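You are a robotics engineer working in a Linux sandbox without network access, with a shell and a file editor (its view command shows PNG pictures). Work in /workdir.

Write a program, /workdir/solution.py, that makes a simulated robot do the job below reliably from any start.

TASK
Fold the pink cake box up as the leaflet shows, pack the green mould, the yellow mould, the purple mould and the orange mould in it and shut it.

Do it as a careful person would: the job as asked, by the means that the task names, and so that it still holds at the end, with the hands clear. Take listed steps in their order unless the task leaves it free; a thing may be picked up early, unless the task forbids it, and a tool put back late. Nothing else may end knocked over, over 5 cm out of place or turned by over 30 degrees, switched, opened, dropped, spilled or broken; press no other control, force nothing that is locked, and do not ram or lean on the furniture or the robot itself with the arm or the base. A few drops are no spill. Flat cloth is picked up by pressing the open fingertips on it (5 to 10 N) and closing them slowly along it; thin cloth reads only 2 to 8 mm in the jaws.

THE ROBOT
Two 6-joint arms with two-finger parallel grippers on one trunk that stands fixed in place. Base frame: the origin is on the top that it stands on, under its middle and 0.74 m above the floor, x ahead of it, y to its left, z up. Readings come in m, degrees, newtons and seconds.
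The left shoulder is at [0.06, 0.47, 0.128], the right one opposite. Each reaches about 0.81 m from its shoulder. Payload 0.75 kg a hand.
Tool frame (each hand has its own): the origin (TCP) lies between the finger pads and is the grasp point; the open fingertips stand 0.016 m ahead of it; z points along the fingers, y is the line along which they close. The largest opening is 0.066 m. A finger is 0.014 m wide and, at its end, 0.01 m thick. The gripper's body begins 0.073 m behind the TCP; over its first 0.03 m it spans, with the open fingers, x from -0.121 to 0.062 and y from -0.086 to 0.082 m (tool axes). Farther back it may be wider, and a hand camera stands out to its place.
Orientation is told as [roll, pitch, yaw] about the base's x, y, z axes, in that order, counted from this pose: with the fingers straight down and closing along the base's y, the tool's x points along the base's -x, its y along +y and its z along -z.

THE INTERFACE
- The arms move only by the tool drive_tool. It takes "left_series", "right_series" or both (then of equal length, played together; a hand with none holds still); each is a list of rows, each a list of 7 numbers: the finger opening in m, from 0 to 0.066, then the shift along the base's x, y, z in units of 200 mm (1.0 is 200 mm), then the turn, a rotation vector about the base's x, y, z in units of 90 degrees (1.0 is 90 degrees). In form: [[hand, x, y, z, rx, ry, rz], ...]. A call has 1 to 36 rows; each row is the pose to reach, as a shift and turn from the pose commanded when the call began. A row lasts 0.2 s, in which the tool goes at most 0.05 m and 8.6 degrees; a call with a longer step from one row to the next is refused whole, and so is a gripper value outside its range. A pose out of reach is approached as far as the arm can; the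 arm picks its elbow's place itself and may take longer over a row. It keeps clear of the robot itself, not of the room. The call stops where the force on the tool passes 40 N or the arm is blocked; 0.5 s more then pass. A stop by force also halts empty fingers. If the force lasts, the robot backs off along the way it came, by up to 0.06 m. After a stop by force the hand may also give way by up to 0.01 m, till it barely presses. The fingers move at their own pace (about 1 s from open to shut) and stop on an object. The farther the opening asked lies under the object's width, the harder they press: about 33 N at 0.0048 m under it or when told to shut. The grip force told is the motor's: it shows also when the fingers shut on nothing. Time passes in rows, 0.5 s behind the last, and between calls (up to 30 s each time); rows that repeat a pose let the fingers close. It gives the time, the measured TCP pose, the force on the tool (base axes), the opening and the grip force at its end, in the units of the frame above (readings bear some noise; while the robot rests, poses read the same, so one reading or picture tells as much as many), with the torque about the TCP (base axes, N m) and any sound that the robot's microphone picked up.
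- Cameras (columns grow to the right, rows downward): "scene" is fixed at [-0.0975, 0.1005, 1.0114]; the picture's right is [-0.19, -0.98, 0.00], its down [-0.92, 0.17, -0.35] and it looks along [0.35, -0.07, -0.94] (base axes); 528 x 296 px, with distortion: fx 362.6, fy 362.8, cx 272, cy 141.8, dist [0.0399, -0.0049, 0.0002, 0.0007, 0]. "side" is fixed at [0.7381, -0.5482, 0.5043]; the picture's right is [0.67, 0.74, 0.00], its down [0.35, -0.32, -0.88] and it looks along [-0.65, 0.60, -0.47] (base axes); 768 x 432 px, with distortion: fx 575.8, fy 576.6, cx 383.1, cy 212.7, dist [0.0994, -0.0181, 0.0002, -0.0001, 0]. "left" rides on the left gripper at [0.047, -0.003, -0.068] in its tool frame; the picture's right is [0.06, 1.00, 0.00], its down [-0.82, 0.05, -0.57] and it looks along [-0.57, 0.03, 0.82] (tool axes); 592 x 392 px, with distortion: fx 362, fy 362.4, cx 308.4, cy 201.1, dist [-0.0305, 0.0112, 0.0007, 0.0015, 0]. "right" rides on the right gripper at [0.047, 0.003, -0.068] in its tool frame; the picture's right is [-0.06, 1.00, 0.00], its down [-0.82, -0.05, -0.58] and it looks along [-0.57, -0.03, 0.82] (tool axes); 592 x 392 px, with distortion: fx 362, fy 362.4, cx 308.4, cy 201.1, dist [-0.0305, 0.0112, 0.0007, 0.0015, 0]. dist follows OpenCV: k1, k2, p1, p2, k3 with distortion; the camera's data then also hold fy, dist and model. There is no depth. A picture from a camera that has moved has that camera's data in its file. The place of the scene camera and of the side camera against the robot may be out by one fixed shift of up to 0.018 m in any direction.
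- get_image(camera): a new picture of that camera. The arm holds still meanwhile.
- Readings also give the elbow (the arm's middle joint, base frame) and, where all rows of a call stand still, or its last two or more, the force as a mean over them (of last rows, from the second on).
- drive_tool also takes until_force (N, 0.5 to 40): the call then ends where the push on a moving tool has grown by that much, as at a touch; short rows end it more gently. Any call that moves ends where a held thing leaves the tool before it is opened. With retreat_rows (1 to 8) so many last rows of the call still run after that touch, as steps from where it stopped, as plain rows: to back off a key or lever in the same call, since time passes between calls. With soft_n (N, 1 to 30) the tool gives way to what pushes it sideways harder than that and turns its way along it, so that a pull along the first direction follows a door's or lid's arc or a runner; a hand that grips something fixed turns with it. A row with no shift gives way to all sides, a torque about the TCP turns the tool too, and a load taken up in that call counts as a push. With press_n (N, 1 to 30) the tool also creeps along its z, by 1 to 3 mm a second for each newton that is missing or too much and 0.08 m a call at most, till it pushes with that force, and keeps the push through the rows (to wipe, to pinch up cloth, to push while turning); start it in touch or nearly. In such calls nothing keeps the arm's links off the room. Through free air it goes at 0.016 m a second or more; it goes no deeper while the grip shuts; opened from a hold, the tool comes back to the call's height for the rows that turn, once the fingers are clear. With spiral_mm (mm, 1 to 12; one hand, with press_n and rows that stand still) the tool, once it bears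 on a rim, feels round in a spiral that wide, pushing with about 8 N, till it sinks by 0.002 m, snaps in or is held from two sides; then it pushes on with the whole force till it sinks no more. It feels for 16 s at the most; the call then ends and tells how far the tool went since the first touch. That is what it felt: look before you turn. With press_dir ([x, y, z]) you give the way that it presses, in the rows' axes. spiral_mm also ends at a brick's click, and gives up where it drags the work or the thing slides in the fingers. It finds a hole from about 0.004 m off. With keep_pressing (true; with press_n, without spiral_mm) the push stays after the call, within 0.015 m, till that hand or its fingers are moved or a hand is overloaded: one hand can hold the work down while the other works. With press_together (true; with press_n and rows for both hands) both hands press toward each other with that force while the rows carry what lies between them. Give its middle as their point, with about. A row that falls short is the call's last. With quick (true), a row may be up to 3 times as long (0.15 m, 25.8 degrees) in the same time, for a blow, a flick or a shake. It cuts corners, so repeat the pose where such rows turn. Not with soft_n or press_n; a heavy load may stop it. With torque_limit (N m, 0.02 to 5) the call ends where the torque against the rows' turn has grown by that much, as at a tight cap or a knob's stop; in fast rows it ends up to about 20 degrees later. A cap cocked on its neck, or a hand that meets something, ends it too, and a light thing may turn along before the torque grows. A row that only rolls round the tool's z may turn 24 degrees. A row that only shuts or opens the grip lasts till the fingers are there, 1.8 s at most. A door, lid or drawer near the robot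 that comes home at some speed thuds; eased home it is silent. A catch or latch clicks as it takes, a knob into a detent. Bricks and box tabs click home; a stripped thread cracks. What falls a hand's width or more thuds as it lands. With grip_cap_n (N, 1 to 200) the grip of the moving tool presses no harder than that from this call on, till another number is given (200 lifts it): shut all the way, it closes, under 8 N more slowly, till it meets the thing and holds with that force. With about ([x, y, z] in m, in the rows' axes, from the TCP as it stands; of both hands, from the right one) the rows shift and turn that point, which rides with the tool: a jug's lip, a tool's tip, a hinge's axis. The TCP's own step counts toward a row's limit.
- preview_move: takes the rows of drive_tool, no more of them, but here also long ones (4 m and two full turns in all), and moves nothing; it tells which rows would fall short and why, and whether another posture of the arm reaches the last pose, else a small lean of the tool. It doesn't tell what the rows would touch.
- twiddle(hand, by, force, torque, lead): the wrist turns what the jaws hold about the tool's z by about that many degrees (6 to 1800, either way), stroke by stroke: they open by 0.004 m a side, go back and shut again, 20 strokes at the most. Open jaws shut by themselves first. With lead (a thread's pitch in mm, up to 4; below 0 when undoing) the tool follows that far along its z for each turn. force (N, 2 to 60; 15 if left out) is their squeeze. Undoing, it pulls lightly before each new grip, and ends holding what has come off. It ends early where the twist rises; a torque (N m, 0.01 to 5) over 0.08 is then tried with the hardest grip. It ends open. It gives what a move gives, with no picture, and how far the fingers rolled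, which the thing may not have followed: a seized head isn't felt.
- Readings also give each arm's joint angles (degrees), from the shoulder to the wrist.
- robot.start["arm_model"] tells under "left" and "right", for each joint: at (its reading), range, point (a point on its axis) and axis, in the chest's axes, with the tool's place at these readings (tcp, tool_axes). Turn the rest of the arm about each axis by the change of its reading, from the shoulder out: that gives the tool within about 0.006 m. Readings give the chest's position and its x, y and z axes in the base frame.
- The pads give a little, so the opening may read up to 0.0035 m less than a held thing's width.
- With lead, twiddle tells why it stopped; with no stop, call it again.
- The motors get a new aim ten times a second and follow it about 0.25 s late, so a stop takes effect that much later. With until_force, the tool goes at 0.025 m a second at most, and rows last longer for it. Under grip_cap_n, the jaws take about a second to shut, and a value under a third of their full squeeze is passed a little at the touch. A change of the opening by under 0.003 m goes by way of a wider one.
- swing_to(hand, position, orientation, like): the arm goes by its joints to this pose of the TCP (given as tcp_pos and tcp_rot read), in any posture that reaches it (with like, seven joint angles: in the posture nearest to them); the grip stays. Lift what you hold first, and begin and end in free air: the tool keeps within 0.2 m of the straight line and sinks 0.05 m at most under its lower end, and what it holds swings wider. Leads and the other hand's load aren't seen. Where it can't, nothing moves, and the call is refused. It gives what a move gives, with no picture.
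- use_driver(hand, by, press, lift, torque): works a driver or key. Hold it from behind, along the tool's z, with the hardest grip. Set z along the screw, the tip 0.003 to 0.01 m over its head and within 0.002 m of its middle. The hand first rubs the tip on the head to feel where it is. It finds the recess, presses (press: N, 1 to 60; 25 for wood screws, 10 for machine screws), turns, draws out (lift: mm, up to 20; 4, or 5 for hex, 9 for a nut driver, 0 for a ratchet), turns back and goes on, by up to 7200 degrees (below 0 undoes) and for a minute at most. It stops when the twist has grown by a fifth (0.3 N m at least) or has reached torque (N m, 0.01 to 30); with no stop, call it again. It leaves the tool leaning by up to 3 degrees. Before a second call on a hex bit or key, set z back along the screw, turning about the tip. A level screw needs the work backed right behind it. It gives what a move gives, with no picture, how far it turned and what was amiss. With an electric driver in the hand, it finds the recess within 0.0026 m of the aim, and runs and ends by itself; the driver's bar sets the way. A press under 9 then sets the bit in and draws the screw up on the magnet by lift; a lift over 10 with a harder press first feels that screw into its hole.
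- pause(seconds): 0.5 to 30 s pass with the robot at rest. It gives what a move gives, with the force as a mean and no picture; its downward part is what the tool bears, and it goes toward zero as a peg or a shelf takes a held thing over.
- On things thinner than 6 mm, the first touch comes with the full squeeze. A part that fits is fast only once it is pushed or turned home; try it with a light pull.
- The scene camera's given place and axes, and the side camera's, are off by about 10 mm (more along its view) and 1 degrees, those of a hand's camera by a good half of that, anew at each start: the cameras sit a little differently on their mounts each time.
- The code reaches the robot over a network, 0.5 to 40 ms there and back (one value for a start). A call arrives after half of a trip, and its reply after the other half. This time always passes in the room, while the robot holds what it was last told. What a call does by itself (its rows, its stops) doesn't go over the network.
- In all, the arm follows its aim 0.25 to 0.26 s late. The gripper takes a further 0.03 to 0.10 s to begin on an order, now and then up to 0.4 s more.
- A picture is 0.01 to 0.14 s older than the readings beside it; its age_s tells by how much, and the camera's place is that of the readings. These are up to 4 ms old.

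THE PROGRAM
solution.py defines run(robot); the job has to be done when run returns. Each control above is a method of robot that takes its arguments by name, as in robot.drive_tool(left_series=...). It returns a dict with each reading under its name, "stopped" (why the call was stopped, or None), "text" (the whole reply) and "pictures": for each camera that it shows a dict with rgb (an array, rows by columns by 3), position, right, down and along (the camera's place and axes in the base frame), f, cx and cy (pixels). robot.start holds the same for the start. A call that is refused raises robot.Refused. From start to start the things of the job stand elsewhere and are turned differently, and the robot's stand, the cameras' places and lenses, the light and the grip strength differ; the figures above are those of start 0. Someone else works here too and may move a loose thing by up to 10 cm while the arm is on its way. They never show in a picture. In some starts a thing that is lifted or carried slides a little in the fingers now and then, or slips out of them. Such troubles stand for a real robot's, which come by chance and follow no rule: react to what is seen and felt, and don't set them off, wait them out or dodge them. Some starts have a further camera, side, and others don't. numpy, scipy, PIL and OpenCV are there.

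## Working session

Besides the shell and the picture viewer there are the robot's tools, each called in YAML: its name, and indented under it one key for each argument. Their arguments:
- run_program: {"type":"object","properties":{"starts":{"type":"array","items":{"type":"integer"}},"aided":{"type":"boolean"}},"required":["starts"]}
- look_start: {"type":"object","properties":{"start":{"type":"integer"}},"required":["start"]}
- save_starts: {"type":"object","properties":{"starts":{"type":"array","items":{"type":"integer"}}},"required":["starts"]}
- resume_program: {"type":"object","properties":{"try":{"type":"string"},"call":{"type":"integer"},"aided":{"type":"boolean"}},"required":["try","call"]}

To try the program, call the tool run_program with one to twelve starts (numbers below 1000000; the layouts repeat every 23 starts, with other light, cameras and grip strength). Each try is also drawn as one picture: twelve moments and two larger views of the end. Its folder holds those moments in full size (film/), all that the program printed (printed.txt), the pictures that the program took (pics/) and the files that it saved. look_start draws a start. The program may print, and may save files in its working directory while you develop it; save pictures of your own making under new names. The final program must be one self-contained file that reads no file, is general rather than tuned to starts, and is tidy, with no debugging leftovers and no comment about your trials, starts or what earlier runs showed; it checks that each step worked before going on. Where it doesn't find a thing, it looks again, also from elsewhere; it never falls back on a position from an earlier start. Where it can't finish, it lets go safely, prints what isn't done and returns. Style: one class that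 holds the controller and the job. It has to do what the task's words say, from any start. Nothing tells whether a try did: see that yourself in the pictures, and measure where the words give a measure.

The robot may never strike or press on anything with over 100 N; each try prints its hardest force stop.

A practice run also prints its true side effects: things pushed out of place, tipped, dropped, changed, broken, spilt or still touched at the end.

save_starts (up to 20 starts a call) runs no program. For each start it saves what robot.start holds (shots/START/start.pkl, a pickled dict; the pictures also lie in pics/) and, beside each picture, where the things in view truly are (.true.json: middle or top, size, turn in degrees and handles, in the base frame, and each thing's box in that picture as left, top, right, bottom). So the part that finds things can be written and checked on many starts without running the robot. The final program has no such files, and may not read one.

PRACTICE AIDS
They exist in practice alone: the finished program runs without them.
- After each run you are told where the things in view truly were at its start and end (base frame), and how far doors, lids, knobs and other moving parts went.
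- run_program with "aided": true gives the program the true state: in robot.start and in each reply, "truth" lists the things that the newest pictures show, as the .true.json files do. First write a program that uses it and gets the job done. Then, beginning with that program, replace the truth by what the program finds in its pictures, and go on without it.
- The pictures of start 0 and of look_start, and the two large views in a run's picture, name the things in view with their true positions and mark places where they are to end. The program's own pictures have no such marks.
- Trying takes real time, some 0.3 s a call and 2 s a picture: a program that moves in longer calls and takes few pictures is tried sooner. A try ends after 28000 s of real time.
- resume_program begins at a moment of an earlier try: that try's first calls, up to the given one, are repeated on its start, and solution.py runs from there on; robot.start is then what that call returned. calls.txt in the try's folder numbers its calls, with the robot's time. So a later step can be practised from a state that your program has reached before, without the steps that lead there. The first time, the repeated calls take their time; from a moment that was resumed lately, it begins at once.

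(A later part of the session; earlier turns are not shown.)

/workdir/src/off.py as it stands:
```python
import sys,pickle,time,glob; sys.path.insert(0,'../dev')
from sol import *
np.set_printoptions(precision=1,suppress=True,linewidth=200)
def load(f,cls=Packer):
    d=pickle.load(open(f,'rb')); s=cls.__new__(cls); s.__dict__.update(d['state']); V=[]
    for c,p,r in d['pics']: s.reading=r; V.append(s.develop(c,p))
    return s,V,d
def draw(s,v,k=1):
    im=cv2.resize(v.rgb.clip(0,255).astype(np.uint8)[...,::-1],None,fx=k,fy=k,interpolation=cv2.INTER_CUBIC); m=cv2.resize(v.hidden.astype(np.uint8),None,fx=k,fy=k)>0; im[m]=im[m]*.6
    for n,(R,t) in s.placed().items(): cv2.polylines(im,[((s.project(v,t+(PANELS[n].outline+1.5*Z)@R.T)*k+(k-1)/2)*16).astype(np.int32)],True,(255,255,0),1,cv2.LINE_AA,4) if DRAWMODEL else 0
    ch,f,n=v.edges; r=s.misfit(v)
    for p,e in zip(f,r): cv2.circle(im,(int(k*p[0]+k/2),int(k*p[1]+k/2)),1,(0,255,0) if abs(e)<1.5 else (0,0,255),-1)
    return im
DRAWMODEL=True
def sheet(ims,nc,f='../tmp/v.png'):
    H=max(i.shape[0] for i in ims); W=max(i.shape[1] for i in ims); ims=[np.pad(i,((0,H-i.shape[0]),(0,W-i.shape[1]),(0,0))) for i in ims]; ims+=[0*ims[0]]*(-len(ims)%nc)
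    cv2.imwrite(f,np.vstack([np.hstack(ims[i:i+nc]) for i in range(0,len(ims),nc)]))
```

```bash
cd /workdir/src; cat a_head.py b_arm.py
```

```text
"""Fold a cake box from its flat blank, pack four moulds in it and shut it.

Lengths are in mm, angles in degrees and forces in N. The box frame has its origin under the middle
of the base, x toward the front wall and z up; '+' and '-' name the sides toward +y and -y.
"""
import re
from collections import Counter, defaultdict, namedtuple
from functools import partial
from itertools import product
from types import SimpleNamespace

import cv2
import numpy as np
from scipy.ndimage import map_coordinates
from scipy.spatial.transform import Rotation

X, Y, Z = np.eye(3)
LEFT, RIGHT = 'left', 'right'
SIDE = {LEFT: 1, RIGHT: -1}
HAND = {1: LEFT, -1: RIGHT}
OTHER = {LEFT: RIGHT, RIGHT: LEFT}
SIGN = {1: '+', -1: '-'}
DOWN = np.diag([-1., 1., -1.])
TIP = 16                    # from the TCP to the fingertips
OPEN = 66
JOINTS = [0, 1, 3, 4, 5, 6]
STIFFNESS = np.radians([110, 265, 227, 40, 40, 15])         # N m per degree
FRICTION = np.array([.28, .35, .35, .2, .22, .3])           # degrees by which a joint trails
# The moulds' colours: hue, its tolerance and the least saturation.
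COLOURS = {'green': (133, 24, .3), 'yellow': (50, 13, .5), 'purple': (272, 24, .3), 'orange': (22, 13, .5)}
POSE = ('x', 'y', 'yaw')

# A way point of the fingertips: place, tool axes, opening and the force to exert.
Way = namedtuple('Way', 'tip axes gap push', defaults=(0, np.zeros(3)))
Panel = namedtuple('Panel', 'parent hinge out outline')
# A step of the job: its aim, the panels that it turns, how to tell that it is done, and how to do it.
Step = namedtuple('Step', 'aim panels done do')


def sin(a):
    return np.sin(np.radians(a))


def cos(a):
    return np.cos(np.radians(a))


def norm(v):
    return np.linalg.norm(v, axis=-1)


def unit(v):
    return v / (norm(v)[..., None] + 1e-12)


def spin(vector):
    return cv2.Rodrigues(np.radians(vector, dtype=float))[0]


def turn(axis, angle):
    return spin(np.multiply(axis, angle))


def between(a, b):
    """The rotation vector that takes the axes a to the axes b."""
    return np.degrees(Rotation.from_matrix(b @ a.T).as_rotvec())


def frame(z, y):
    z = unit(np.asarray(z, float))
    y = unit(y - z * np.dot(y, z))
    return np.c_[np.cross(y, z), y, z]


def tilt(azimuth, lean, roll=0):
    """Tool axes with the fingers down and the hand leaning toward an azimuth."""
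    return turn(Z, azimuth + 180) @ turn(Y, -lean) @ DOWN @ turn(Z, roll)


def span(start, end, step):
    return np.linspace(start, end, 2 + int(abs(end - start) / step))[1:]


def line(a, b, count):
    return np.linspace(np.asarray(a, float), b, count)


def moved(way, shift):
    return Way(way.tip + shift, way.axes, way.gap)


def backed(way, distance):
    return moved(way, -distance * way.axes[:, 2])


def pressing(way, force):
    return way._replace(push=-force * Z)


def swung(way, pivot, axis, angle):
    """Way points that carry a grip round an axis."""
    turns = [turn(axis, a) for a in span(0, angle, 10)]
    return [Way(pivot + t @ (way.tip - pivot), t @ way.axes) for t in turns]


def radial(r, angle):
    """Out, up and pitch of jaws that lie along a wall at this angle, r from its crease."""
    return r * cos(angle), 1.5 + r * sin(angle), angle - 90


def rectangle(x0, x1, y0, y1):
    return [(x0, y0), (x1, y0), (x1, y1), (x0, y1)]


def blank():
    """The panels of the flat blank, parents first. All are convex and 3 mm thick."""
    tuck = [(-215, 93), (-247, 93), (-256, 90.5), (-262.5, 84), (-265, 75)]
    ear = np.array([(57.7, 105), (108.3, 105), (107, 130), (93, 154), (61.5, 154), (57.7, 150.5)])
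    wing = [(-113, 97), (-113.7, 104), (-117, 112), (-123, 119.5), (-136, 130), (-157, 143),
            (-191, 143), (-209, 97)]
    inner = [(-51.5, 171.1), (51.5, 171.1), (49, 226.5), (-49, 226.5)]
    rows = [('base', None, 0 * X, X, rectangle(-54.1, 54.1, -108.2, 108.2)),
            ('front', 'base', 54.1 * X, X, rectangle(54.1, 110.5, -105, 105)),
            ('back', 'base', -54.1 * X, -X, rectangle(-110.5, -54.1, -105, 105)),
            ('lid', 'back', -110.5 * X, -X, rectangle(-215, -110.5, -97, 97)),
            ('tuck', 'lid', -215 * X, -X, tuck + [(x, -y) for x, y in tuck[::-1]])]
    for k, s in SIGN.items():
        rows += [(name + s, parent, k * y * Y, k * Y, np.multiply(outline, (1, k)))
                 for name, parent, y, outline in (
                     ('front ear', 'front', 105, ear),
                     ('back ear', 'back', 105, ear * (-1, 1)),
                     ('wing', 'lid', 97, wing),
                     ('outer', 'base', 108.2, rectangle(-55.6, 55.6, 108.2, 164.3)),
                     ('top', 'outer' + s, 164.3, rectangle(-51.5, 51.5, 164.3, 171.1)),
                     ('inner', 'top' + s, 171.1, inner))]
    return {name: Panel(parent, hinge + 1.5 * Z, out, np.c_[outline, np.zeros(len(outline))])
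            for name, parent, hinge, out, outline in rows}


def slab(name):
    """A panel's bounding planes (normals, offsets, which are pink) and points along its edges."""
    corners = PANELS[name].outline
    creases = [p for n, p in PANELS.items() if p.parent and name in (n, p.parent)]
    planes, marks = [(Z, 3, True), (-Z, 0, True)], []
    for a, b in zip(corners, np.roll(corners, -1, 0)):
        out = unit(np.cross(b - a, Z))
        out *= np.sign(out @ (a - corners.mean(0)))
        folds = any(abs(((a + b) / 2 - p.hinge) @ p.out) < .5 for p in creases)
        planes.append((out, out @ a + folds, folds))
        for u, z in product(np.arange(2.5, norm(b - a) - 2, 5), (0, 3)):
            p = a + u * unit(b - a) + folds * out + z * Z
            notch, tab = p[0] > 100 and abs(p[1]) < 12, abs(p[1]) > 220 and 16 < abs(p[0]) < 41
            if not (notch or tab):
                marks.append((p, p + unit(b - a)))
    normals, offsets, pink = map(np.array, zip(*planes))
    return SimpleNamespace(normals=normals, offsets=offsets, pink=pink,
                           marks=np.reshape(marks, (-1, 2, 3)))


def side_wall(k):
    return [name + SIGN[k] for name in ('outer', 'top', 'inner')]


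def hand_blocks(gap):
    """Blocks that enclose the gripper, about its fingertips: six of the body, then the fingers."""
    blocks = [(-36, 36, -45, 45, -122, -89), (-22, 22, -86, 86, -122, -89),
              (36, 62, -13, 13, -102, -74), (-121, -70, -23, 23, -150, -92),
              (-70, -20, -15, 15, -160, -135), (-30, 30, -33, 33, -245, -122)]
    for near, far, x, y in ((0, 14, 8, 10), (14, 28, 13, 10.5), (28, 44, 19, 15), (44, 62, 26, 21),
                            (62, 89, 30, 25)):
        blocks += [(-x, x, gap / 2, gap / 2 + y, -far, -near),
                   (-x, x, -gap / 2 - y, -gap / 2, -far, -near)]
    return np.reshape(blocks, (-1, 3, 2)).astype(float)


def hand_surface():
    """Points on the shut gripper, each with the number of its block."""
    return np.array([(*p, i) for i, block in enumerate(hand_blocks(0))
                     for p in product(*[np.linspace(a, b, 2 + int((b - a) / 18)) for a, b in block])
                     if (np.array(p)[:, None] == block).any()])


def hand_points(tip, axes, gap, skip=0):
    """Points on the gripper, without the first `skip` blocks of each finger."""
    block = SURFACE[:, 3]
    points = SURFACE[:, :3] + np.outer((block >= 6) * (.5 - block % 2), gap * Y)
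    return tip + points[(block < 6) | (block >= 6 + 2 * skip)] @ axes.T


def to_hand(points, tip, axes, gap):
    local, blocks = ((points - tip) @ axes)[:, None], hand_blocks(gap)
    beyond = np.maximum(blocks[..., 0] - local, local - blocks[..., 1])
    return (norm(np.maximum(beyond, 0)) + np.minimum(beyond.max(2), 0)).min()


def to_segment(points, a, b):
    share = np.clip((points - a) @ (b - a) / ((b - a) @ (b - a)), 0, 1)
    return norm(points - a - np.outer(share, b - a)).min()


def to_disc(points, foot, radius, height):
    beyond = np.c_[norm(points[:, :2] - foot[:2]) - radius, points[:, 2] - height]
    return norm(beyond.clip(0)).min()


def to_panel(points, name, axes, origin):
    beyond = (points - origin) @ (axes @ SLABS[name].normals.T) - SLABS[name].offsets
    return np.hypot(beyond[:, :2].max(1).clip(0), beyond[:, 2:].max(1).clip(0)).min()


def meets_pink(eye, rays, placed):
    """For each ray from the eye, whether the first card that it meets is a pink face."""
    depth, pink = np.full(len(rays), np.inf), np.zeros(len(rays), bool)
    for name, (axes, origin) in placed.items():
        normals = SLABS[name].normals @ axes.T
        slope = rays @ normals.T + 1e-12
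        reach = (SLABS[name].offsets - normals @ (eye - origin)) / slope
        entries = np.where(slope < 0, reach, 0)
        entry = entries.max(1)
        hit = (entry < np.where(slope > 0, reach, np.inf).min(1)) & (entry < depth) & (entry > 0)
        depth[hit], pink[hit] = entry[hit], SLABS[name].pink[entries[hit].argmax(1)]
    return pink


PANELS = blank()
FOLDS = list(PANELS)[1:]
SLABS = {name: slab(name) for name in PANELS}
MARKS = np.concatenate([s.marks for s in SLABS.values()])
OWNERS = np.concatenate([np.full(len(s.marks), i) for i, s in enumerate(SLABS.values())])
SURFACE = hand_surface()
SHUT_FINGERS = np.array([(x * np.interp(d, [10, 28, 44, 62], [7, 13, 19, 26]),
                          y * np.interp(d, [26, 44, 62], [10, 15, 21]), -d)
                         for d, x, y in product(range(0, 63, 2), (-1, 0, 1), (-1, 0, 1)) if x or y])
POLE = np.array([[0, 0, 0], [0, 0, 50], [-30, 0, 500]], float)


class Packer:
    """The controller of both arms, what is known of the scene, and the job."""

    def __init__(self, robot):
        self.robot = robot
        self.reading = start = robot.start
        model = start['arm_model']
        self.shoulder = {h: 1000 * np.add(model[h]['point'][1], start['chest position'])
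                         for h in SIDE}
        self.limits = {h: np.array(model[h]['range'])[JOINTS].T for h in SIDE}
        # Estimates: the box's pose, its panels' angles and the errors of arms and cameras.
        self.est = defaultdict(float, x=np.nan)
        self.edge = np.inf
        self.moulds = {}
        self.board = []
        self.seen = {}
        self.disturbed = {}
        self.holder = self.grip = None
        self.load = {h: np.zeros((0, 3)) for h in SIDE}
        self.clicks = 0
        self.pictures = 0
        self.latched = set()
        self.gap = {h: self.opening(h) for h in SIDE}
        self.push = {h: np.zeros(3) for h in SIDE}
        self.trend = {h: np.zeros(6) for h in SIDE}
        self.joints = {h: self.read_joints(h) for h in SIDE}
        self.command = {}
        self.anchored = set()
        self.trail = {h: [] for h in SIDE}
        self.active = LEFT
        self.mount = {}
        for h in SIDE:
            tip, axes = self.tool(h, self.joints[h])
            view = self.develop(h, start['pictures'][h])
            self.mount[h] = (view.place - tip) @ axes, axes.T @ view.axes

    # ---- Arms

    def footing(self, hand, true):
        """An arm's axes and shoulder: as they truly stand, or as its readings take them to."""
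        error = self.vector(hand + ' foot') * true
        return spin(error[:3]), self.shoulder[hand] + error[3:]

    def chain(self, hand, q, true=True):
        """Fingertips and tool axes, with a point and the direction of each joint's axis."""
        k, (foot, shoulder) = SIDE[hand], self.footing(hand, true)
        upper = foot @ turn(Z, -k * q[0]) @ turn(Y, q[1])
        fore = upper @ turn(Y, q[2])
        twisted = fore @ turn(Z, -k * q[3])
        axes = twisted @ turn(Y, q[4]) @ turn(Z, -k * q[5])
        elbow = shoulder + upper @ (60, 0, 300)
        wrist = elbow + 300 * fore[:, 2]
        return (wrist + (200 + TIP) * axes[:, 2], axes,
                np.array([shoulder, shoulder, elbow, wrist, wrist, wrist]),
                np.array([-k * foot[:, 2], upper[:, 1], upper[:, 1], -k * fore[:, 2], twisted[:, 1],
                          -k * axes[:, 2]]))

    def tool(self, hand, q, true=True):
        return self.chain(hand, q, true)[:2]

    def solve(self, hand, way, near=None, true=True):
        """Joint angles for a way point, elbow up, with the wrist in the posture nearest to `near`."""
        k, upper, crank = SIDE[hand], np.hypot(300, 60), np.arctan2(60, 300)
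        foot, shoulder = self.footing(hand, true)
        x, y, z = (way.tip - (200 + TIP) * way.axes[:, 2] - shoulder) @ foot
        far = np.clip(norm([x, y, z]), 10, upper + 299.99)
        swing = np.arctan2(y, x)
        lift = np.arctan2(np.hypot(x, y), z) - np.arccos((60 ** 2 + far ** 2) / (2 * upper * far))
        bend = np.arccos((far ** 2 - upper ** 2 - 300 ** 2) / (600 * upper))
        m = (foot @ turn(Z, np.degrees(swing)) @ turn(Y, np.degrees(lift + bend))).T @ way.axes
        twist, roll = np.arctan2(m[1, 2], m[0, 2]), np.arctan2(m[2, 1], -m[2, 0])
        pitch = np.arccos(np.clip(m[2, 2], -1, 1))
        both = np.degrees([[-k * swing, lift - crank, bend + crank, flip - k * twist, j * pitch,
                            flip - k * roll] for j, flip in ((1, 0), (-1, np.pi))])
        if near is None:
            return (both[0] + 180) % 360 - 180
        both = (both - near + 180) % 360 - 180
        return near + both[np.abs(both).sum(1).argmin()]

    def margin(self, hand, q):
        """How far the joints are from their limits and from singular postures."""
        q = q - self.vector(hand + ' joints')
        low, high = self.limits[hand]
        return min((q - low).min(), (high - q).min(), abs(q[4]) - 6, .7 * (q[2] - 23))

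    def within(self, hand, q):
        """The nearest joint angles that the arm can take, with the elbow still bent."""
        low, high = self.limits[hand] + self.vector(hand + ' joints')
        return np.clip(q, np.maximum(low + 2, [-180, -180, 25, -180, -180, -180]), high - 2)

    def weight(self, hand, q):
        """The torque of the arm's own weight on shoulder and elbow, in N m."""
        tip, axes, (_, shoulder, elbow, wrist, _, _), lines = self.chain(hand, q)
        masses = np.array([.79, .32, .41, .115, .6])
        places = np.array([shoulder + .74 * (elbow - shoulder), elbow + .53 * (wrist - elbow),
                           elbow + .83 * (wrist - elbow), wrist + 47 * axes[:, 2],
                           tip + axes @ (-28, 0, -111)])
        ahead = np.cross(lines[1], Z) * 9.81e-3
        return np.array([0, masses @ (places - shoulder) @ ahead,
                         masses[1:] @ (places[1:] - elbow) @ ahead, 0, 0, 0])

    def vector(self, owner):
        return np.array([self.est[owner, i] for i in range(6)])

    def read_joints(self, hand):
        axes = Rotation.from_euler('xyz', self.reading[hand + '_tcp_rot'], degrees=True).as_matrix() @ DOWN
        tip = np.multiply(self.reading[hand + '_tcp_pos'], 1000) + TIP * axes[:, 2]
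        near = np.array(self.reading[hand + '_joint angles'])[JOINTS]
        return self.solve(hand, Way(tip, axes), near, true=False)

    def true_joints(self, hand):
        return self.read_joints(hand) + self.vector(hand + ' joints')

    def opening(self, hand):
        return 1000 * self.reading[hand + '_finger_gap']

    def aim(self, hand):
        return Way(*self.tool(hand, self.joints[hand]), self.gap[hand], self.push[hand])

    def motor(self, hand, q, trend, push):
        """The joints to command so that the soft arm truly stands at q and exerts a force."""
        tip, _, points, lines = self.chain(hand, q)
        weight = self.weight(hand, q)
        return (q - self.vector(hand + ' joints') - .16 * weight
                + (FRICTION + .052 * abs(weight)) * trend
                + np.cross(lines, tip - points) @ push / 1000 / STIFFNESS)

    def tcp(self, hand, q):
        tip, axes = self.tool(hand, q, true=False)
        return tip - TIP * axes[:, 2], axes

    # ---- Motion

    def call(self, control, **arguments):
        self.reading = getattr(self.robot, control)(**arguments)
        self.clicks += self.reading['text'].count('click')
        return self.reading['stopped']

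    def wait(self, seconds):
        self.call('pause', seconds=seconds)

    def anchor(self, hand):
        """Rows are relative to the last command, so set that to a known pose."""
        q = self.motor(hand, self.joints[hand], self.trend[hand], self.push[hand])
        place, axes = self.command[hand] = self.tcp(hand, q)
        angles = Rotation.from_matrix(axes @ DOWN).as_euler('xyz', degrees=True)
        try:
            for _ in range(3):
                if not self.call('swing_to', hand=hand, position=(place / 1000).tolist(),
                                 orientation=angles.tolist(), like=np.insert(q, 2, 0).tolist()):
                    break
            self.anchored.add(hand)
        except self.robot.Refused:
            self.command[hand] = self.tcp(hand, self.read_joints(hand))
            self.anchored.discard(hand)

    def play(self, tracks, **options):
        """Drive the hands along tracks of equal length, made of joints, opening and force."""
        rows = {h: [] for h in tracks}
        for h, track in tracks.items():
            if h not in self.anchored:
                self.anchor(h)
            self.active = h
            self.trail[h] += [(self.joints[h], self.gap[h], self.push[h]), *track]
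            last, trend = self.joints[h], self.trend[h]
            for q, gap, push in track:
                last, trend = q, np.clip(trend + (q - last) / .1, -1, 1)
                rows[h].append((self.tcp(h, self.motor(h, q, trend, push)), gap, q, trend, push))
        done, total = 0, len(track)
        while done < total:
            series = {h + '_series': [[float(np.clip(gap, 0, OPEN)) / 1000,
                                       *((place - self.command[h][0]) / 200).tolist(),
                                       *(between(self.command[h][1], axes) / 90).tolist()]
                                      for (place, axes), gap, *_ in rows[h][done:done + 36]]
                      for h in rows}
            stop = self.call('drive_tool', **series, **options)
            row = re.search(r'row (\d+)', stop or '')
            done = min(total, done + (max(1, int(row[1])) if row else 36))
            blocked = stop and 'left the tool' not in stop
            for h in rows:
                self.command[h], self.gap[h], self.joints[h], self.trend[h], self.push[h] = rows[h][done - 1]
                if blocked:
                    self.joints[h], self.trend[h], self.push[h] = self.true_joints(h), np.zeros(6), 0 * Z
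            if stop or 'out of reach' in self.reading['text']:
                for h in sorted(SIDE, key=lambda h: h not in rows):
                    self.anchor(h)
            if blocked:
                raise RuntimeError(stop)

    def track(self, hand, ways, speed):
        last, q, track = self.aim(hand), self.joints[hand], []
        for way in ways:
            rotation = between(last.axes, way.axes)
            count = max(1, int(np.ceil(max(norm(way.tip - last.tip) / (.2 * speed), norm(rotation) / 7,
                                           abs(way.gap - last.gap) / 12, norm(way.push - last.push) / 5))))
            for u in np.arange(1, count + 1) / count:
                step = Way(last.tip + u * (way.tip - last.tip), spin(u * rotation) @ last.axes)
                q = self.within(hand, self.solve(hand, step, q))
                track.append((q, last.gap + u * (way.gap - last.gap), last.push + u * (way.push - last.push)))
            last = way
        return track

    def move(self, hand, *ways, speed=80, rest=0):
        """Go straight from way point to way point; `speed` is in mm/s and `rest` in rows."""
        track = self.track(hand, ways, speed)
        self.play({hand: track + track[-1:] * rest})

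    def move_both(self, ways, speed):
        tracks = {h: [] for h in SIDE}
        saved = dict(self.joints), dict(self.gap), dict(self.push)
        for pair in zip(ways[LEFT], ways[RIGHT]):
            parts = {h: self.track(h, [way], speed) for h, way in zip(SIDE, pair)}
            count = max(map(len, parts.values()))
            for h, (*_, end) in parts.items():
                begin = self.joints[h], self.gap[h], self.push[h]
                tracks[h] += zip(*[line(a, b, count + 1)[1:] for a, b in zip(begin, end)])
                self.joints[h], self.gap[h], self.push[h] = end
        self.joints, self.gap, self.push = saved
        self.play(tracks)

    def withdraw(self, hand, distance, gap):
        way = self.aim(hand)._replace(gap=gap)
        self.move(hand, way)
        self.move(hand, backed(way, distance), speed=150)

    def retrace(self, hand):
        """Go back the way that the hand came since it was last in free air or at rest."""
        trail, self.trail[hand] = self.trail[hand], []
        if trail:
            nearest = np.argmin([norm(q - self.joints[hand]) for q, _, _ in trail])
            self.play({hand: [(q, gap, 0 * Z) for q, gap, _ in trail[nearest::-1]]}, quick=True)
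            self.trail[hand] = []

    def lift(self, hand, height):
        way = self.aim(hand)
        self.move(hand, moved(way, 0), moved(way, height * Z), speed=60)

    # ---- Planning

    def clearance(self, hand, q, gap, skip=0, touch=(), alone=False):
        """The arm's distance from the nearest obstacle that it is not meant to touch."""
        tip, axes, joints, _ = self.chain(hand, q)
        points, whole = (np.r_[hand_points(tip, axes, gap, n), tip + self.load[hand] @ axes.T] for n in (skip, 0))
        forearm, (x, _, z) = line(joints[2], joints[3], 12), points.T
        leaflet = min(self.edge, 380) - 430
        gaps = [np.hypot((x - self.edge).clip(0), z.clip(0)).min(),
                np.maximum((x - leaflet) * sin(55) + z * cos(55), z - 260).min(),
                to_segment(points, *POLE[::2]) - 20, to_segment(points, *POLE[:2]) - 40,
                to_segment(forearm, *POLE[::2]) - 50,
                to_segment(points, joints[0] - 120 * Z, joints[0] - 50 * Z) - 99]
        if np.isfinite(self.est['x']):
            for name, place in self.placed().items():
                gaps.append(to_panel(forearm, name, *place) - 30)
                if name not in touch:
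                    gaps.append(to_panel(points, name, *place))
        gaps += [to_disc(points, spot, 60, 10) for spot in self.board]
        gaps += [to_disc(whole, foot, 22, foot[2] + 21) for colour, foot in self.moulds.items()
                 if colour not in touch]
        if not alone:
            other = OTHER[hand]
            tip, axes, joints, _ = self.chain(other, self.joints[other])
            gaps += [to_hand(points, tip, axes, self.gap[other]), to_segment(points, *joints[2:4]) - 35,
                     to_hand(forearm, tip, axes, self.gap[other]) - 35]
        return min(gaps)

    def rate(self, hand, ways, margin=12, room=12, skip=2, **options):
        """The worst share of the wanted joint margin and clearance along some way points."""
        q, worst = None, np.inf
        for way in ways:
            q = self.solve(hand, way, q)
            worst = min(worst, self.margin(hand, q) / margin,
                        self.clearance(hand, q, way.gap, skip, **options) / room)
        return worst

    def choose(self, hand, plan, choices, part=slice(None), **options):
        """The way points of the first choice that is roomy enough, or else of the best one."""
        best = -np.inf, None
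        for choice in choices:
            ways = plan(*choice)
            best = max(best, (self.rate(hand, ways[part], **options), ways), key=lambda b: b[0])
            if best[0] >= 1:
                break
        if best[0] < -1:
            raise RuntimeError(f'the {hand} arm has no room')
        return best[1]

    def routes(self, hand, start, goal):
        """Corners, in joint angles, of ever wider routes between two postures."""
        def raised(q, height):
            tip, axes = self.tool(hand, q)
            return self.within(hand, self.solve(hand, Way(np.r_[tip[:2], max(height, tip[2])], axes), q))

        for z in (0, 60, 100, 150, 200, 260, 320):
            yield start, raised(start, z), raised(goal, z), goal
        for x, y, z in ((360, 300, 150), (360, 300, 280), (200, 300, 280), (300, 200, 330)):
            via = self.solve(hand, Way(np.array([x, y * SIDE[hand], z]), DOWN))
            for first, last in product((0, 100, z), repeat=2):
                yield start, raised(start, first), via, raised(goal, last), goal

    def travel(self, hand, way, rest=0):
        """Go to a way point through free air, by the first route that keeps clear of everything."""
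        start, goal = self.joints[hand], self.within(hand, self.solve(hand, way))
        ends = [(self.tool(hand, q)[0], self.clearance(hand, q, gap) - 2)
                for q, gap in ((start, self.gap[hand]), (goal, way.gap))]

        def slack(q, gap):
            tip = self.tool(hand, q)[0]
            return self.clearance(hand, q, gap) - min(20, *[room + .15 * norm(tip - p) for p, room in ends])

        best = -np.inf, []
        for corners in self.routes(hand, start, goal):
            track = []
            for leg, (a, b) in enumerate(zip(corners, corners[1:])):
                poses = [self.tool(hand, q) for q in line(a, b, 6)]
                count = int(np.ceil(max(abs(b - a).max() / 15, *[
                    max(norm(p1 - p) / 9, norm(between(r, r1)) / 3.4) for (p, r), (p1, r1) in zip(poses, poses[1:])]) - 1e-3))
                for u in np.linspace(0, 1, count + 2)[1:] if count > 0 else ():
                    opened = np.clip(leg - 1 + u, 0, 1)
                    track.append((a + (b - a) * (u + sin(90 * u) ** 2) / 2,
                                  self.gap[hand] + opened * (way.gap - self.gap[hand]), 0 * Z))
            track, worst, last = track[:-1] + [(goal, way.gap, 0 * Z)], np.inf, start
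            for q, gap, _ in track:
                worst, last = min(worst, *[slack(p, gap) for p in line(last, q, 4)[1:]]), q
                if worst <= best[0]:
                    break
            else:
                best = worst, track
            if best[0] >= 0:
                break
        self.play({hand: best[1] + best[1][-1:] * rest}, quick=True)
        self.trail[hand] = []

    def park(self, hand):
        self.travel(hand, Way(np.array([330, 400 * SIDE[hand], 200]), DOWN, OPEN))
```

```bash
cd /workdir/src; sed -n 290,412p d_job.py; cat t22.py; cat dbg.py
```

```text
        def plan(first, last):
            at, rise = self.across(-54.1, -20, 180), ((18, 66), (26, 56), (35, 40), (42, 26), (50, 14))
            return [at(r, 26, -48, OPEN, 1, first) for r in (219, 183)] \
                + [self.scoop(at, 211, a, gap, 28, np.interp(a, (18, 50), (first, last))) for a, gap in rise] \
                + sweep(-20, 22, at(0, 0, -40, lean=last).axes)

        def tipped(way):
            return swung(way, self.on_box(0, 229, 0), self.turned(X), -24)

        self.to_edge(1.6)
        ways = self.choose(RIGHT, plan, product((-20, -32, -10), (-20, -30, -40)), touch=PANELS, alone=True)
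        self.travel(RIGHT, ways[0])
        self.grab_front(LEFT, 50, 2, (1,), tipped)
        level = self.aim(LEFT)
        self.move(LEFT, *tipped(level))
        self.check_grip(LEFT, 1, 'the front wall')
        self.move(RIGHT, ways[1], speed=60)
        self.move(LEFT, tipped(level)[0], level)
        self.withdraw(LEFT, 40, 30)
        self.holder = None
        self.press_down(LEFT, [(10, 150, 3, 90, lean) for lean in (35, 28)], 15, 30)
        self.move(RIGHT, *ways[2:7])
        self.move(RIGHT, ways[7], rest=2)
        self.assume({'back': 34, 'lid': 12, 'tuck': 3}, 8)
        self.check_grip(RIGHT, 1, 'the lid')
        self.measure([self.photograph(camera) for camera in (LEFT, 'scene')], self.disturbed)
        x, y, z = self.in_box(self.tool(RIGHT, self.true_joints(RIGHT))[0])
        ways = sweep(y, np.clip(np.hypot(x + 54.1, z) - 163, 10, 50), ways[7].axes)
        self.move(RIGHT, *ways[1:], speed=120)
        self.est.update(back=138, lid=15, tuck=-32)
        self.lift(LEFT, 15)
        self.press_down(LEFT, [(-8, 60, 22, 90, lean) for lean in (20, 30, 12)], 12, 40, touch=('lid', 'back', 'wing+'))
        self.wait(12)
        self.lift(LEFT, 40)
        self.park(LEFT)
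        self.move(RIGHT, *ways[-2:2:-1], speed=150)
        self.withdraw(RIGHT, 45, 30)
        self.assume({'back': 91, 'lid': 1, 'tuck': -12, 'back ear+': -27, 'back ear-': -27}, 12)
        self.look(LEFT, RIGHT)

    def straighten_back(self, k, angle=88.5):
        """Push the back wall upright, with a finger behind the lid's wing."""
        hand, wing = HAND[k], 'wing' + SIGN[k]

        def plan(lean):
            axes = self.turned(tilt(90 * k, lean))
            ways = [self.tangent(wing, -184, k * 122, axes, {'back': a})
                    for a in (min(self.est['back'], angle) - 7, angle, angle - 6)]
            return [backed(ways[0], 40), *ways, backed(ways[-1], 40)]

        ways = self.choose(hand, plan, ((20,), (28,), (35,)), touch=(wing, 'lid', 'tuck'))
        self.travel(hand, ways[0])
        self.move(hand, *ways[1:3], speed=50, rest=2)
        self.move(hand, *ways[3:])
        self.est['back'] = angle
        self.look()

    # ---- Ears and side walls

    def fold_ear(self, wall, k):
        """Sweep an ear inward with the shut fingers and hold it overbent."""
        hand, name, front = HAND[k], f'{wall} ear{SIGN[k]}', wall == 'front'
        self.steady(OTHER[hand], 72, *((-90, 0) if k > 0 else (self.by_edge(-38, -58, -66), self.by_edge(15, 9, 5))))
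        first = self.est[name] - 14
        inward, outward = [first, *span(first, 160, 13)], span(160, 66, 24)

        def plan(azimuths, leans, radii):
            ways = []
            for angle in (*inward, *outward):
                azimuth, lean, r = (np.interp(angle, (-40, 0, 50, 100, 150), np.resize(v, 5))
                                    for v in (azimuths, leans, radii))
                axes = self.turned(tilt(k * azimuth, lean, 180 - k * azimuth))
                ways.append(self.tangent(name, 83 if front else -83, k * (105 + r), axes, {name: angle}))
            return [moved(ways[0], self.turned((0 if front else -8, 0, 45))), *ways, backed(ways[-1], 45)]

        choices = [(0, 12, 34), (40, 16, 34), (55, 24, 34)] if front else [
            ((a, min(a - 12, 78), 50, 28, 5), (lean, max(lean - 3, 42), 42, 36, 34), (42, 42, 40, 36, 35))
            for a, lean in ((84, 49), (88, 46), (90, 53), (78, 52), (98, 42), (108, 38))]
        ways = self.choose(hand, plan, choices, touch=[name], room=9, skip=3)
        self.travel(hand, ways[0])
        self.move(hand, *ways[1:len(inward) + 1], speed=70)
        self.wait(3)
        self.move(hand, *ways[len(inward) + 1:], speed=100)
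        self.est[name] = 85
        self.look(flaps=[name])

    @staticmethod
    def on_flap(outer, top, inner, distance):
        """Out and up of a point on the inner wall's outer face, for these angles of the three creases."""
        headings = outer, outer + top, outer + top + inner, outer + top + inner - 90
        lengths = 56.1, 6.8, distance, 1.5
        return np.dot(lengths, cos(headings)), 1.5 + np.dot(lengths, sin(headings))

    def raise_side(self, k):
        """Tip the box so that a finger gets under a side flap, and bend the flap up."""
        hand, names = HAND[k], side_wall(k)
        holder = OTHER[hand]
        self.steady(holder, *((72, -90) if k > 0 else (50, 0)))

        def plan(x, lean):
            at = partial(self.across(x, 108.2 * k, 90 * k, k), lean=lean * k)

            def under(outer, top):
                r, z = self.on_flap(outer, top, top, 28)
                pitch = np.clip(outer + 2 * top - 100, -46, -10)
                return at(r + 10 * cos(pitch), z + 10 * sin(pitch), pitch)

            return [at(135, 44, -48), at(86, 44, -48), *[under(a, .35 * a) for a in span(22, 90, 10)],
                    under(90, 45), at(20, 85, -10), at(65, 90, -10), at(70, 125, -10)]

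        ways = self.choose(hand, plan, ((8, 12), (8, 20), (15, 12)), touch=names)
        self.travel(hand, ways[0])
        held = self.aim(holder)
        rest, angle = (110, 15) if self.est['outer' + SIGN[-k]] > 25 else (229, 12)
        up = [moved(held, 0), *swung(held, self.on_box(0, -k * rest, 0), self.turned(X), k * angle)]
        self.move(holder, *up)
        self.check_grip(holder, 1, 'the front wall')
        self.move(hand, ways[1])
        self.move(holder, *up[-2::-1], held._replace(push=1.5 * held.push))
        self.move(hand, *ways[2:-3], speed=60)
        self.move(hand, *ways[-3:], speed=120)
        self.move(holder, held)
from off import *
def show(f,step,*a,**pre):
    d=pickle.load(open(sorted(glob.glob(f))[0],'rb')); s=Packer.__new__(Packer); s.__dict__.update(d); s.steady=lambda *a:0; s.est.update(pre)
    print(f,[round(s.est[k]) for k in (*POSE,'back','lid','tuck')], s.holder)
    def choose(hand,plan,choices,part=slice(None),margin=0,room=0,skip=2,**o):
        for c in choices:
            q=None; m=[]; Q=[]
            for w in plan(*c)[part]:
                q=s.solve(hand,w,q); Q.append(q); m.append((s.margin(hand,q),s.clearance(hand,q,w.gap,skip,**o)))
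            m=np.array(m).round().astype(int); print(c,'margin',m[:,0],'room',m[:,1],Q[m[:,0].argmin()].round())
        print(s.limits[hand]); raise SystemExit
    s.choose=choose
    try: getattr(s,step)(*a)
    except SystemExit: pass
    return s
if __name__=='__main__':
    show('../runs/074_start12/at_wing+*','fold_wing',1); show('../runs/073_start12/at_wing+*','fold_wing',1); show('../runs/074_start15/at_wing+*','fold_wing',1)


import pickle, sys, time, traceback
np.set_printoptions(precision=1, suppress=True, linewidth=220)
NAMES = {'front': 'front wall', 'back': 'back wall', 'lid': 'lid', 'tuck': 'tuck flap'}
for k_, n_ in (('+', 'right '), ('-', 'left ')):
    NAMES.update({'front ear' + k_: n_ + 'front ear', 'back ear' + k_: n_ + 'back ear', 'outer' + k_: n_ + 'outer wall',
                  'top' + k_: n_ + 'wall top', 'inner' + k_: n_ + 'inner wall', 'wing' + k_: n_ + 'lid wing'})
SHORT = lambda n: n.replace('front ear', 'fe').replace('back ear', 'be').replace('outer', 'o').replace('inner', 'i')
import builtins
def print(*a):
    with open('log.txt', 'a') as f: builtins.print(*a, file=f)
    if str(a[0]).startswith(('Trouble', 'Cannot', 'Not done', 'The ', 'stopped')): builtins.print(str(a[0])[:110], *a[1:], end='; ')
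VERBOSE = False; SAVE = True; SIDECAM = False; SPLIT = False; TRACESHUT = False


class Spy:
    def __init__(s, rb):
        s.rb = rb; s.n = 0; s.start = rb.start; s.Refused = rb.Refused; s.tr = {}; s.when = {}; s.box = None; s.tm = []; s.t = 0; s.take(rb.start)
    def take(s, r):
        s.t = r.get('time', s.t)
        for t in r.get('truth') or ():
            if t['name'] == 'pink cake box': s.box = t
            for k, n in NAMES.items():
                if t['name'] == 'pink cake box ' + n: s.tr[k] = t['now']; s.when[k] = s.n
        if r.get('truth'): s.tm = [t for t in r['truth'] if t['name'] == 'mould'] or s.tm
        if r.get('stopped'): print(f'    STOP #{s.n}', r['stopped'][:90], [np.round(r[h + '_wrist_force']) for h in SIDE])
        for l in r.get('text', '').splitlines():
            if any(w in l for w in ('click', 'thud', 'crack', 'out of reach')): print(f'    NOTE #{s.n}', l[:200])
        return r
    def __getattr__(s, k):
        def f(**a): s.n += 1; return s.take(getattr(s.rb, k)(**a))
        return f


class Dbg(Packer):
    shown = {}; left = 99; nlog = 0; stop_at = None; raw = {}
    def state(s): return {k: v for k, v in s.__dict__.items() if k not in ('robot', 'raw', 'stop_at')} | {'reading': {k: v for k, v in s.reading.items() if k != 'pictures'}}
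    def mark(s, name): pickle.dump(s.state() | {'n': s.robot.n, 't': s.robot.t}, open(f'at_{name}.pkl', 'wb'))
    def truth(s):
        b = s.robot.box
        return dict(s.robot.tr, x=b['centre'][0] * 1e3, y=b['centre'][1] * 1e3, yaw=b['yaw'] - 90, tilt=b['tilt']) if b else {}
    def develop(s, camera, picture):
        v = super().develop(camera, picture); s.raw = dict(list(s.raw.items())[-24:]); s.raw[v.name] = (camera, picture, {k: x for k, x in s.reading.items() if k not in ('pictures', 'truth')}); return v
    def dump(s, tag, views, before):
        s.nlog += 1
        if SAVE: pickle.dump(dict(tag=tag, state=before, pics=[s.raw[v.name] for v in views], truth=s.truth(), tm=s.robot.tm), open(f'look{s.nlog:02d}.pkl', 'wb'))
    def calibrate(s, scene, views):
        before = pickle.loads(pickle.dumps(s.state())); ok = super().calibrate(scene, views); s.dump('cal', [scene] + views, before)
        print('  cal', ok, 'support', [round(100 * s.support(v)) for v in [scene] + views], 'own', np.std([s.vector(v.name) for v in views], 0).round(2).tolist())
        if VERBOSE:
            for h in SIDE: print('  ', h, s.vector(h + ' joints'), s.vector(h), s.vector(h + ' foot'))
        s.report('cal'); return ok
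    def measure(s, views, loose):
        before = pickle.loads(pickle.dumps(s.state())); q = super().measure(views, loose); s.dump('look', views, before | {'disturbed': loose}); s.report(f'look{s.nlog} {q:.2f}'); return q
    def report(s, tag):
        t = s.truth(); o = f'  {tag} t{s.robot.t:.0f} ({s.est["x"]:.0f} {s.est["y"]:.0f} {s.est["yaw"]:.0f})'
        if t: o += ' err' + str(np.array([s.est[k] - t[k] for k in POSE])) + (f' tilt{t["tilt"]}' if t['tilt'] else '')
        for k in FOLDS:
            fresh = k in t and s.robot.when[k] >= s.robot.n - 4; e = s.est[k] - t[k] if fresh else 0
            if abs(s.est[k] - s.shown.get(k, 0)) > 4 or abs(e) > 5:
                o += f' {SHORT(k)}={s.est[k]:.0f}' + (f'[{t[k]:.0f}]' if abs(e) > 2 else ''); s.shown = {**s.shown, k: s.est[k]}
        print(o)
    def locate(s, colour):
        p = super().locate(colour)
        if s.robot.tm:
            M = np.array([t['centre'] for t in s.robot.tm]) * 1e3 - 10.5 * Z; print('  mould', p, 'err', p - M[norm(M - p).argmin()])
        return p
    def choose(s, hand, plan, choices, part=slice(None), **o):
        choices = list(choices); ways = super().choose(hand, plan, choices, part, **o); r = s.rate(hand, ways[part], **o)
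        if r < (1 if VERBOSE else .5):
            q = None; m = []
            for w in ways[part]: q = s.solve(hand, w, q); m.append((s.margin(hand, q), s.clearance(hand, q, w.gap, o.get('skip', 2), o.get('touch', ()), o.get('alone', False))))
            m = np.array(m); print('    tight', plan.__qualname__.split('.')[1], hand, next(c for c in choices if all(np.allclose(a.tip, b.tip) and np.allclose(a.axes, b.axes) for a, b in zip(plan(*c), ways))), 'margin %.0f@%d room %.0f@%d' % (m[:, 0].min(), m[:, 0].argmin(), m[:, 1].min(), m[:, 1].argmin()))
        return ways
    def play(s, tracks, **o):
        for h, t in tracks.items():
            m = min(s.margin(h, r[0]) for r in t) if not o else 9
            if m < 2: print('    !! margin', h, round(m), traceback.extract_stack()[-3].name)
            if o:
                c = min(s.clearance(h, r[0], r[1]) for r in t)
                if c < 0: print('    !! travel room', h, round(c), traceback.extract_stack()[-3].name)
        super().play(tracks, **o)
        if SIDECAM and not o: s.shoot(); s.say(traceback.extract_stack()[-3].name + ':' + str(traceback.extract_stack()[-3].lineno), *tracks)
    def move(s, hand, *ways, **o):
        if s.tracing and o.get('speed') == 45:
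            out = []
            for w in ways:
                super().move(hand, w, **o); s.eye = RIGHT; s.shoot(); t = s.truth(); e = s.tool(hand, s.true_joints(hand))[0] - w.tip
                out.append(f"{t['lid']:.0f}/{t['tuck']:.0f} x{t['x']:.0f}t{t['tilt']:.0f} e{e[0]:.0f},{e[2]:.0f}")
            return print('  SHUT', ' | '.join(out))
        if not SPLIT: return super().move(hand, *ways, **o)
        for w in ways: super().move(hand, w, **o)
    def shoot(s):
        try: r = s.robot.take(s.robot.rb.get_image(camera=s.eye))
        except s.robot.Refused: s.eye = 'scene'; return s.shoot()
        s.robot.n += 1; cv2.imwrite(f's{s.robot.n}.png', r['pictures'][s.eye]['rgb'][..., ::-1])
    eye = 'side'
    def say(s, tag, *hs):
        t = s.truth(); o = f'    {tag} #{s.robot.n}'
        for h in hs: o += f' {h[0].upper()}e{s.tool(h, s.true_joints(h))[0] - s.aim(h).tip} F{np.round(s.reading[h + "_wrist_force"])} g{s.opening(h):.1f}'
        last = getattr(s, 'last', {}); s.last = t
        print(o, ' '.join(f'{SHORT(k)}={v:.0f}' for k, v in t.items() if abs(v - last.get(k, v)) > 1.5))
    def take(s, step):
        aim = step.aim
        if s.stop_at and s.stop_at in aim: raise SystemExit
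        name = aim[4:].replace(' ', '_'); print(f'{name} #{s.robot.n}')
        if SAVE: s.mark(f'{name}_{s.robot.n}')
        s.left -= 1
        if s.left < 0: raise SystemExit
        return super().take(step)
    def shut(s):
        if TRACESHUT:
            mid = s.on_box(10, 0, 70)
            s.travel(RIGHT, *s.choose(RIGHT, lambda a, d, r: [s.viewpoint(RIGHT, mid, a, 72, d, a - r)], product((-80, -65, -50), (330, 380), (180, 135, 225)), margin=15, room=50))
            s.tracing = True
        try: super().shut()
        finally: s.tracing = False
    tracing = False
    def trace(s, views, name):
        super().trace(views, name); print(f'  trace {s.est[name]:.0f}[{s.truth().get(name, 999):.0f}]')


def go(robot, stop_at=None, steps=99):
    if robot.start['time'] > 0:
        import glob
        def far(f):
            d = pickle.load(open(f, 'rb')); r = d['reading']
            return abs(d.get('t', -9) - robot.start['time']) / 2 + max(abs(np.subtract(r[h + '_joint angles'], robot.start[h + '_joint angles'])).max() for h in SIDE)
        f = min(sorted(glob.glob('/workdir/runs/*/at_*.pkl')), key=far); d = pickle.load(open(f, 'rb')); r = d['reading']; assert far(f) < 3
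        print('  resumed', f)
        s = Dbg.__new__(Dbg); s.robot = Spy(robot); s.robot.n = d.pop('n'); s.anchored = set(SIDE); s.__dict__.update(d); s.reading = robot.start if 'left_tcp_pos' in robot.start else r
    else: s = Dbg(Spy(robot))
    s.stop_at = stop_at; s.left = steps
    try: s.work()
    except SystemExit: s.mark('end'); print('stopped at', s.robot.n)
    return s
```

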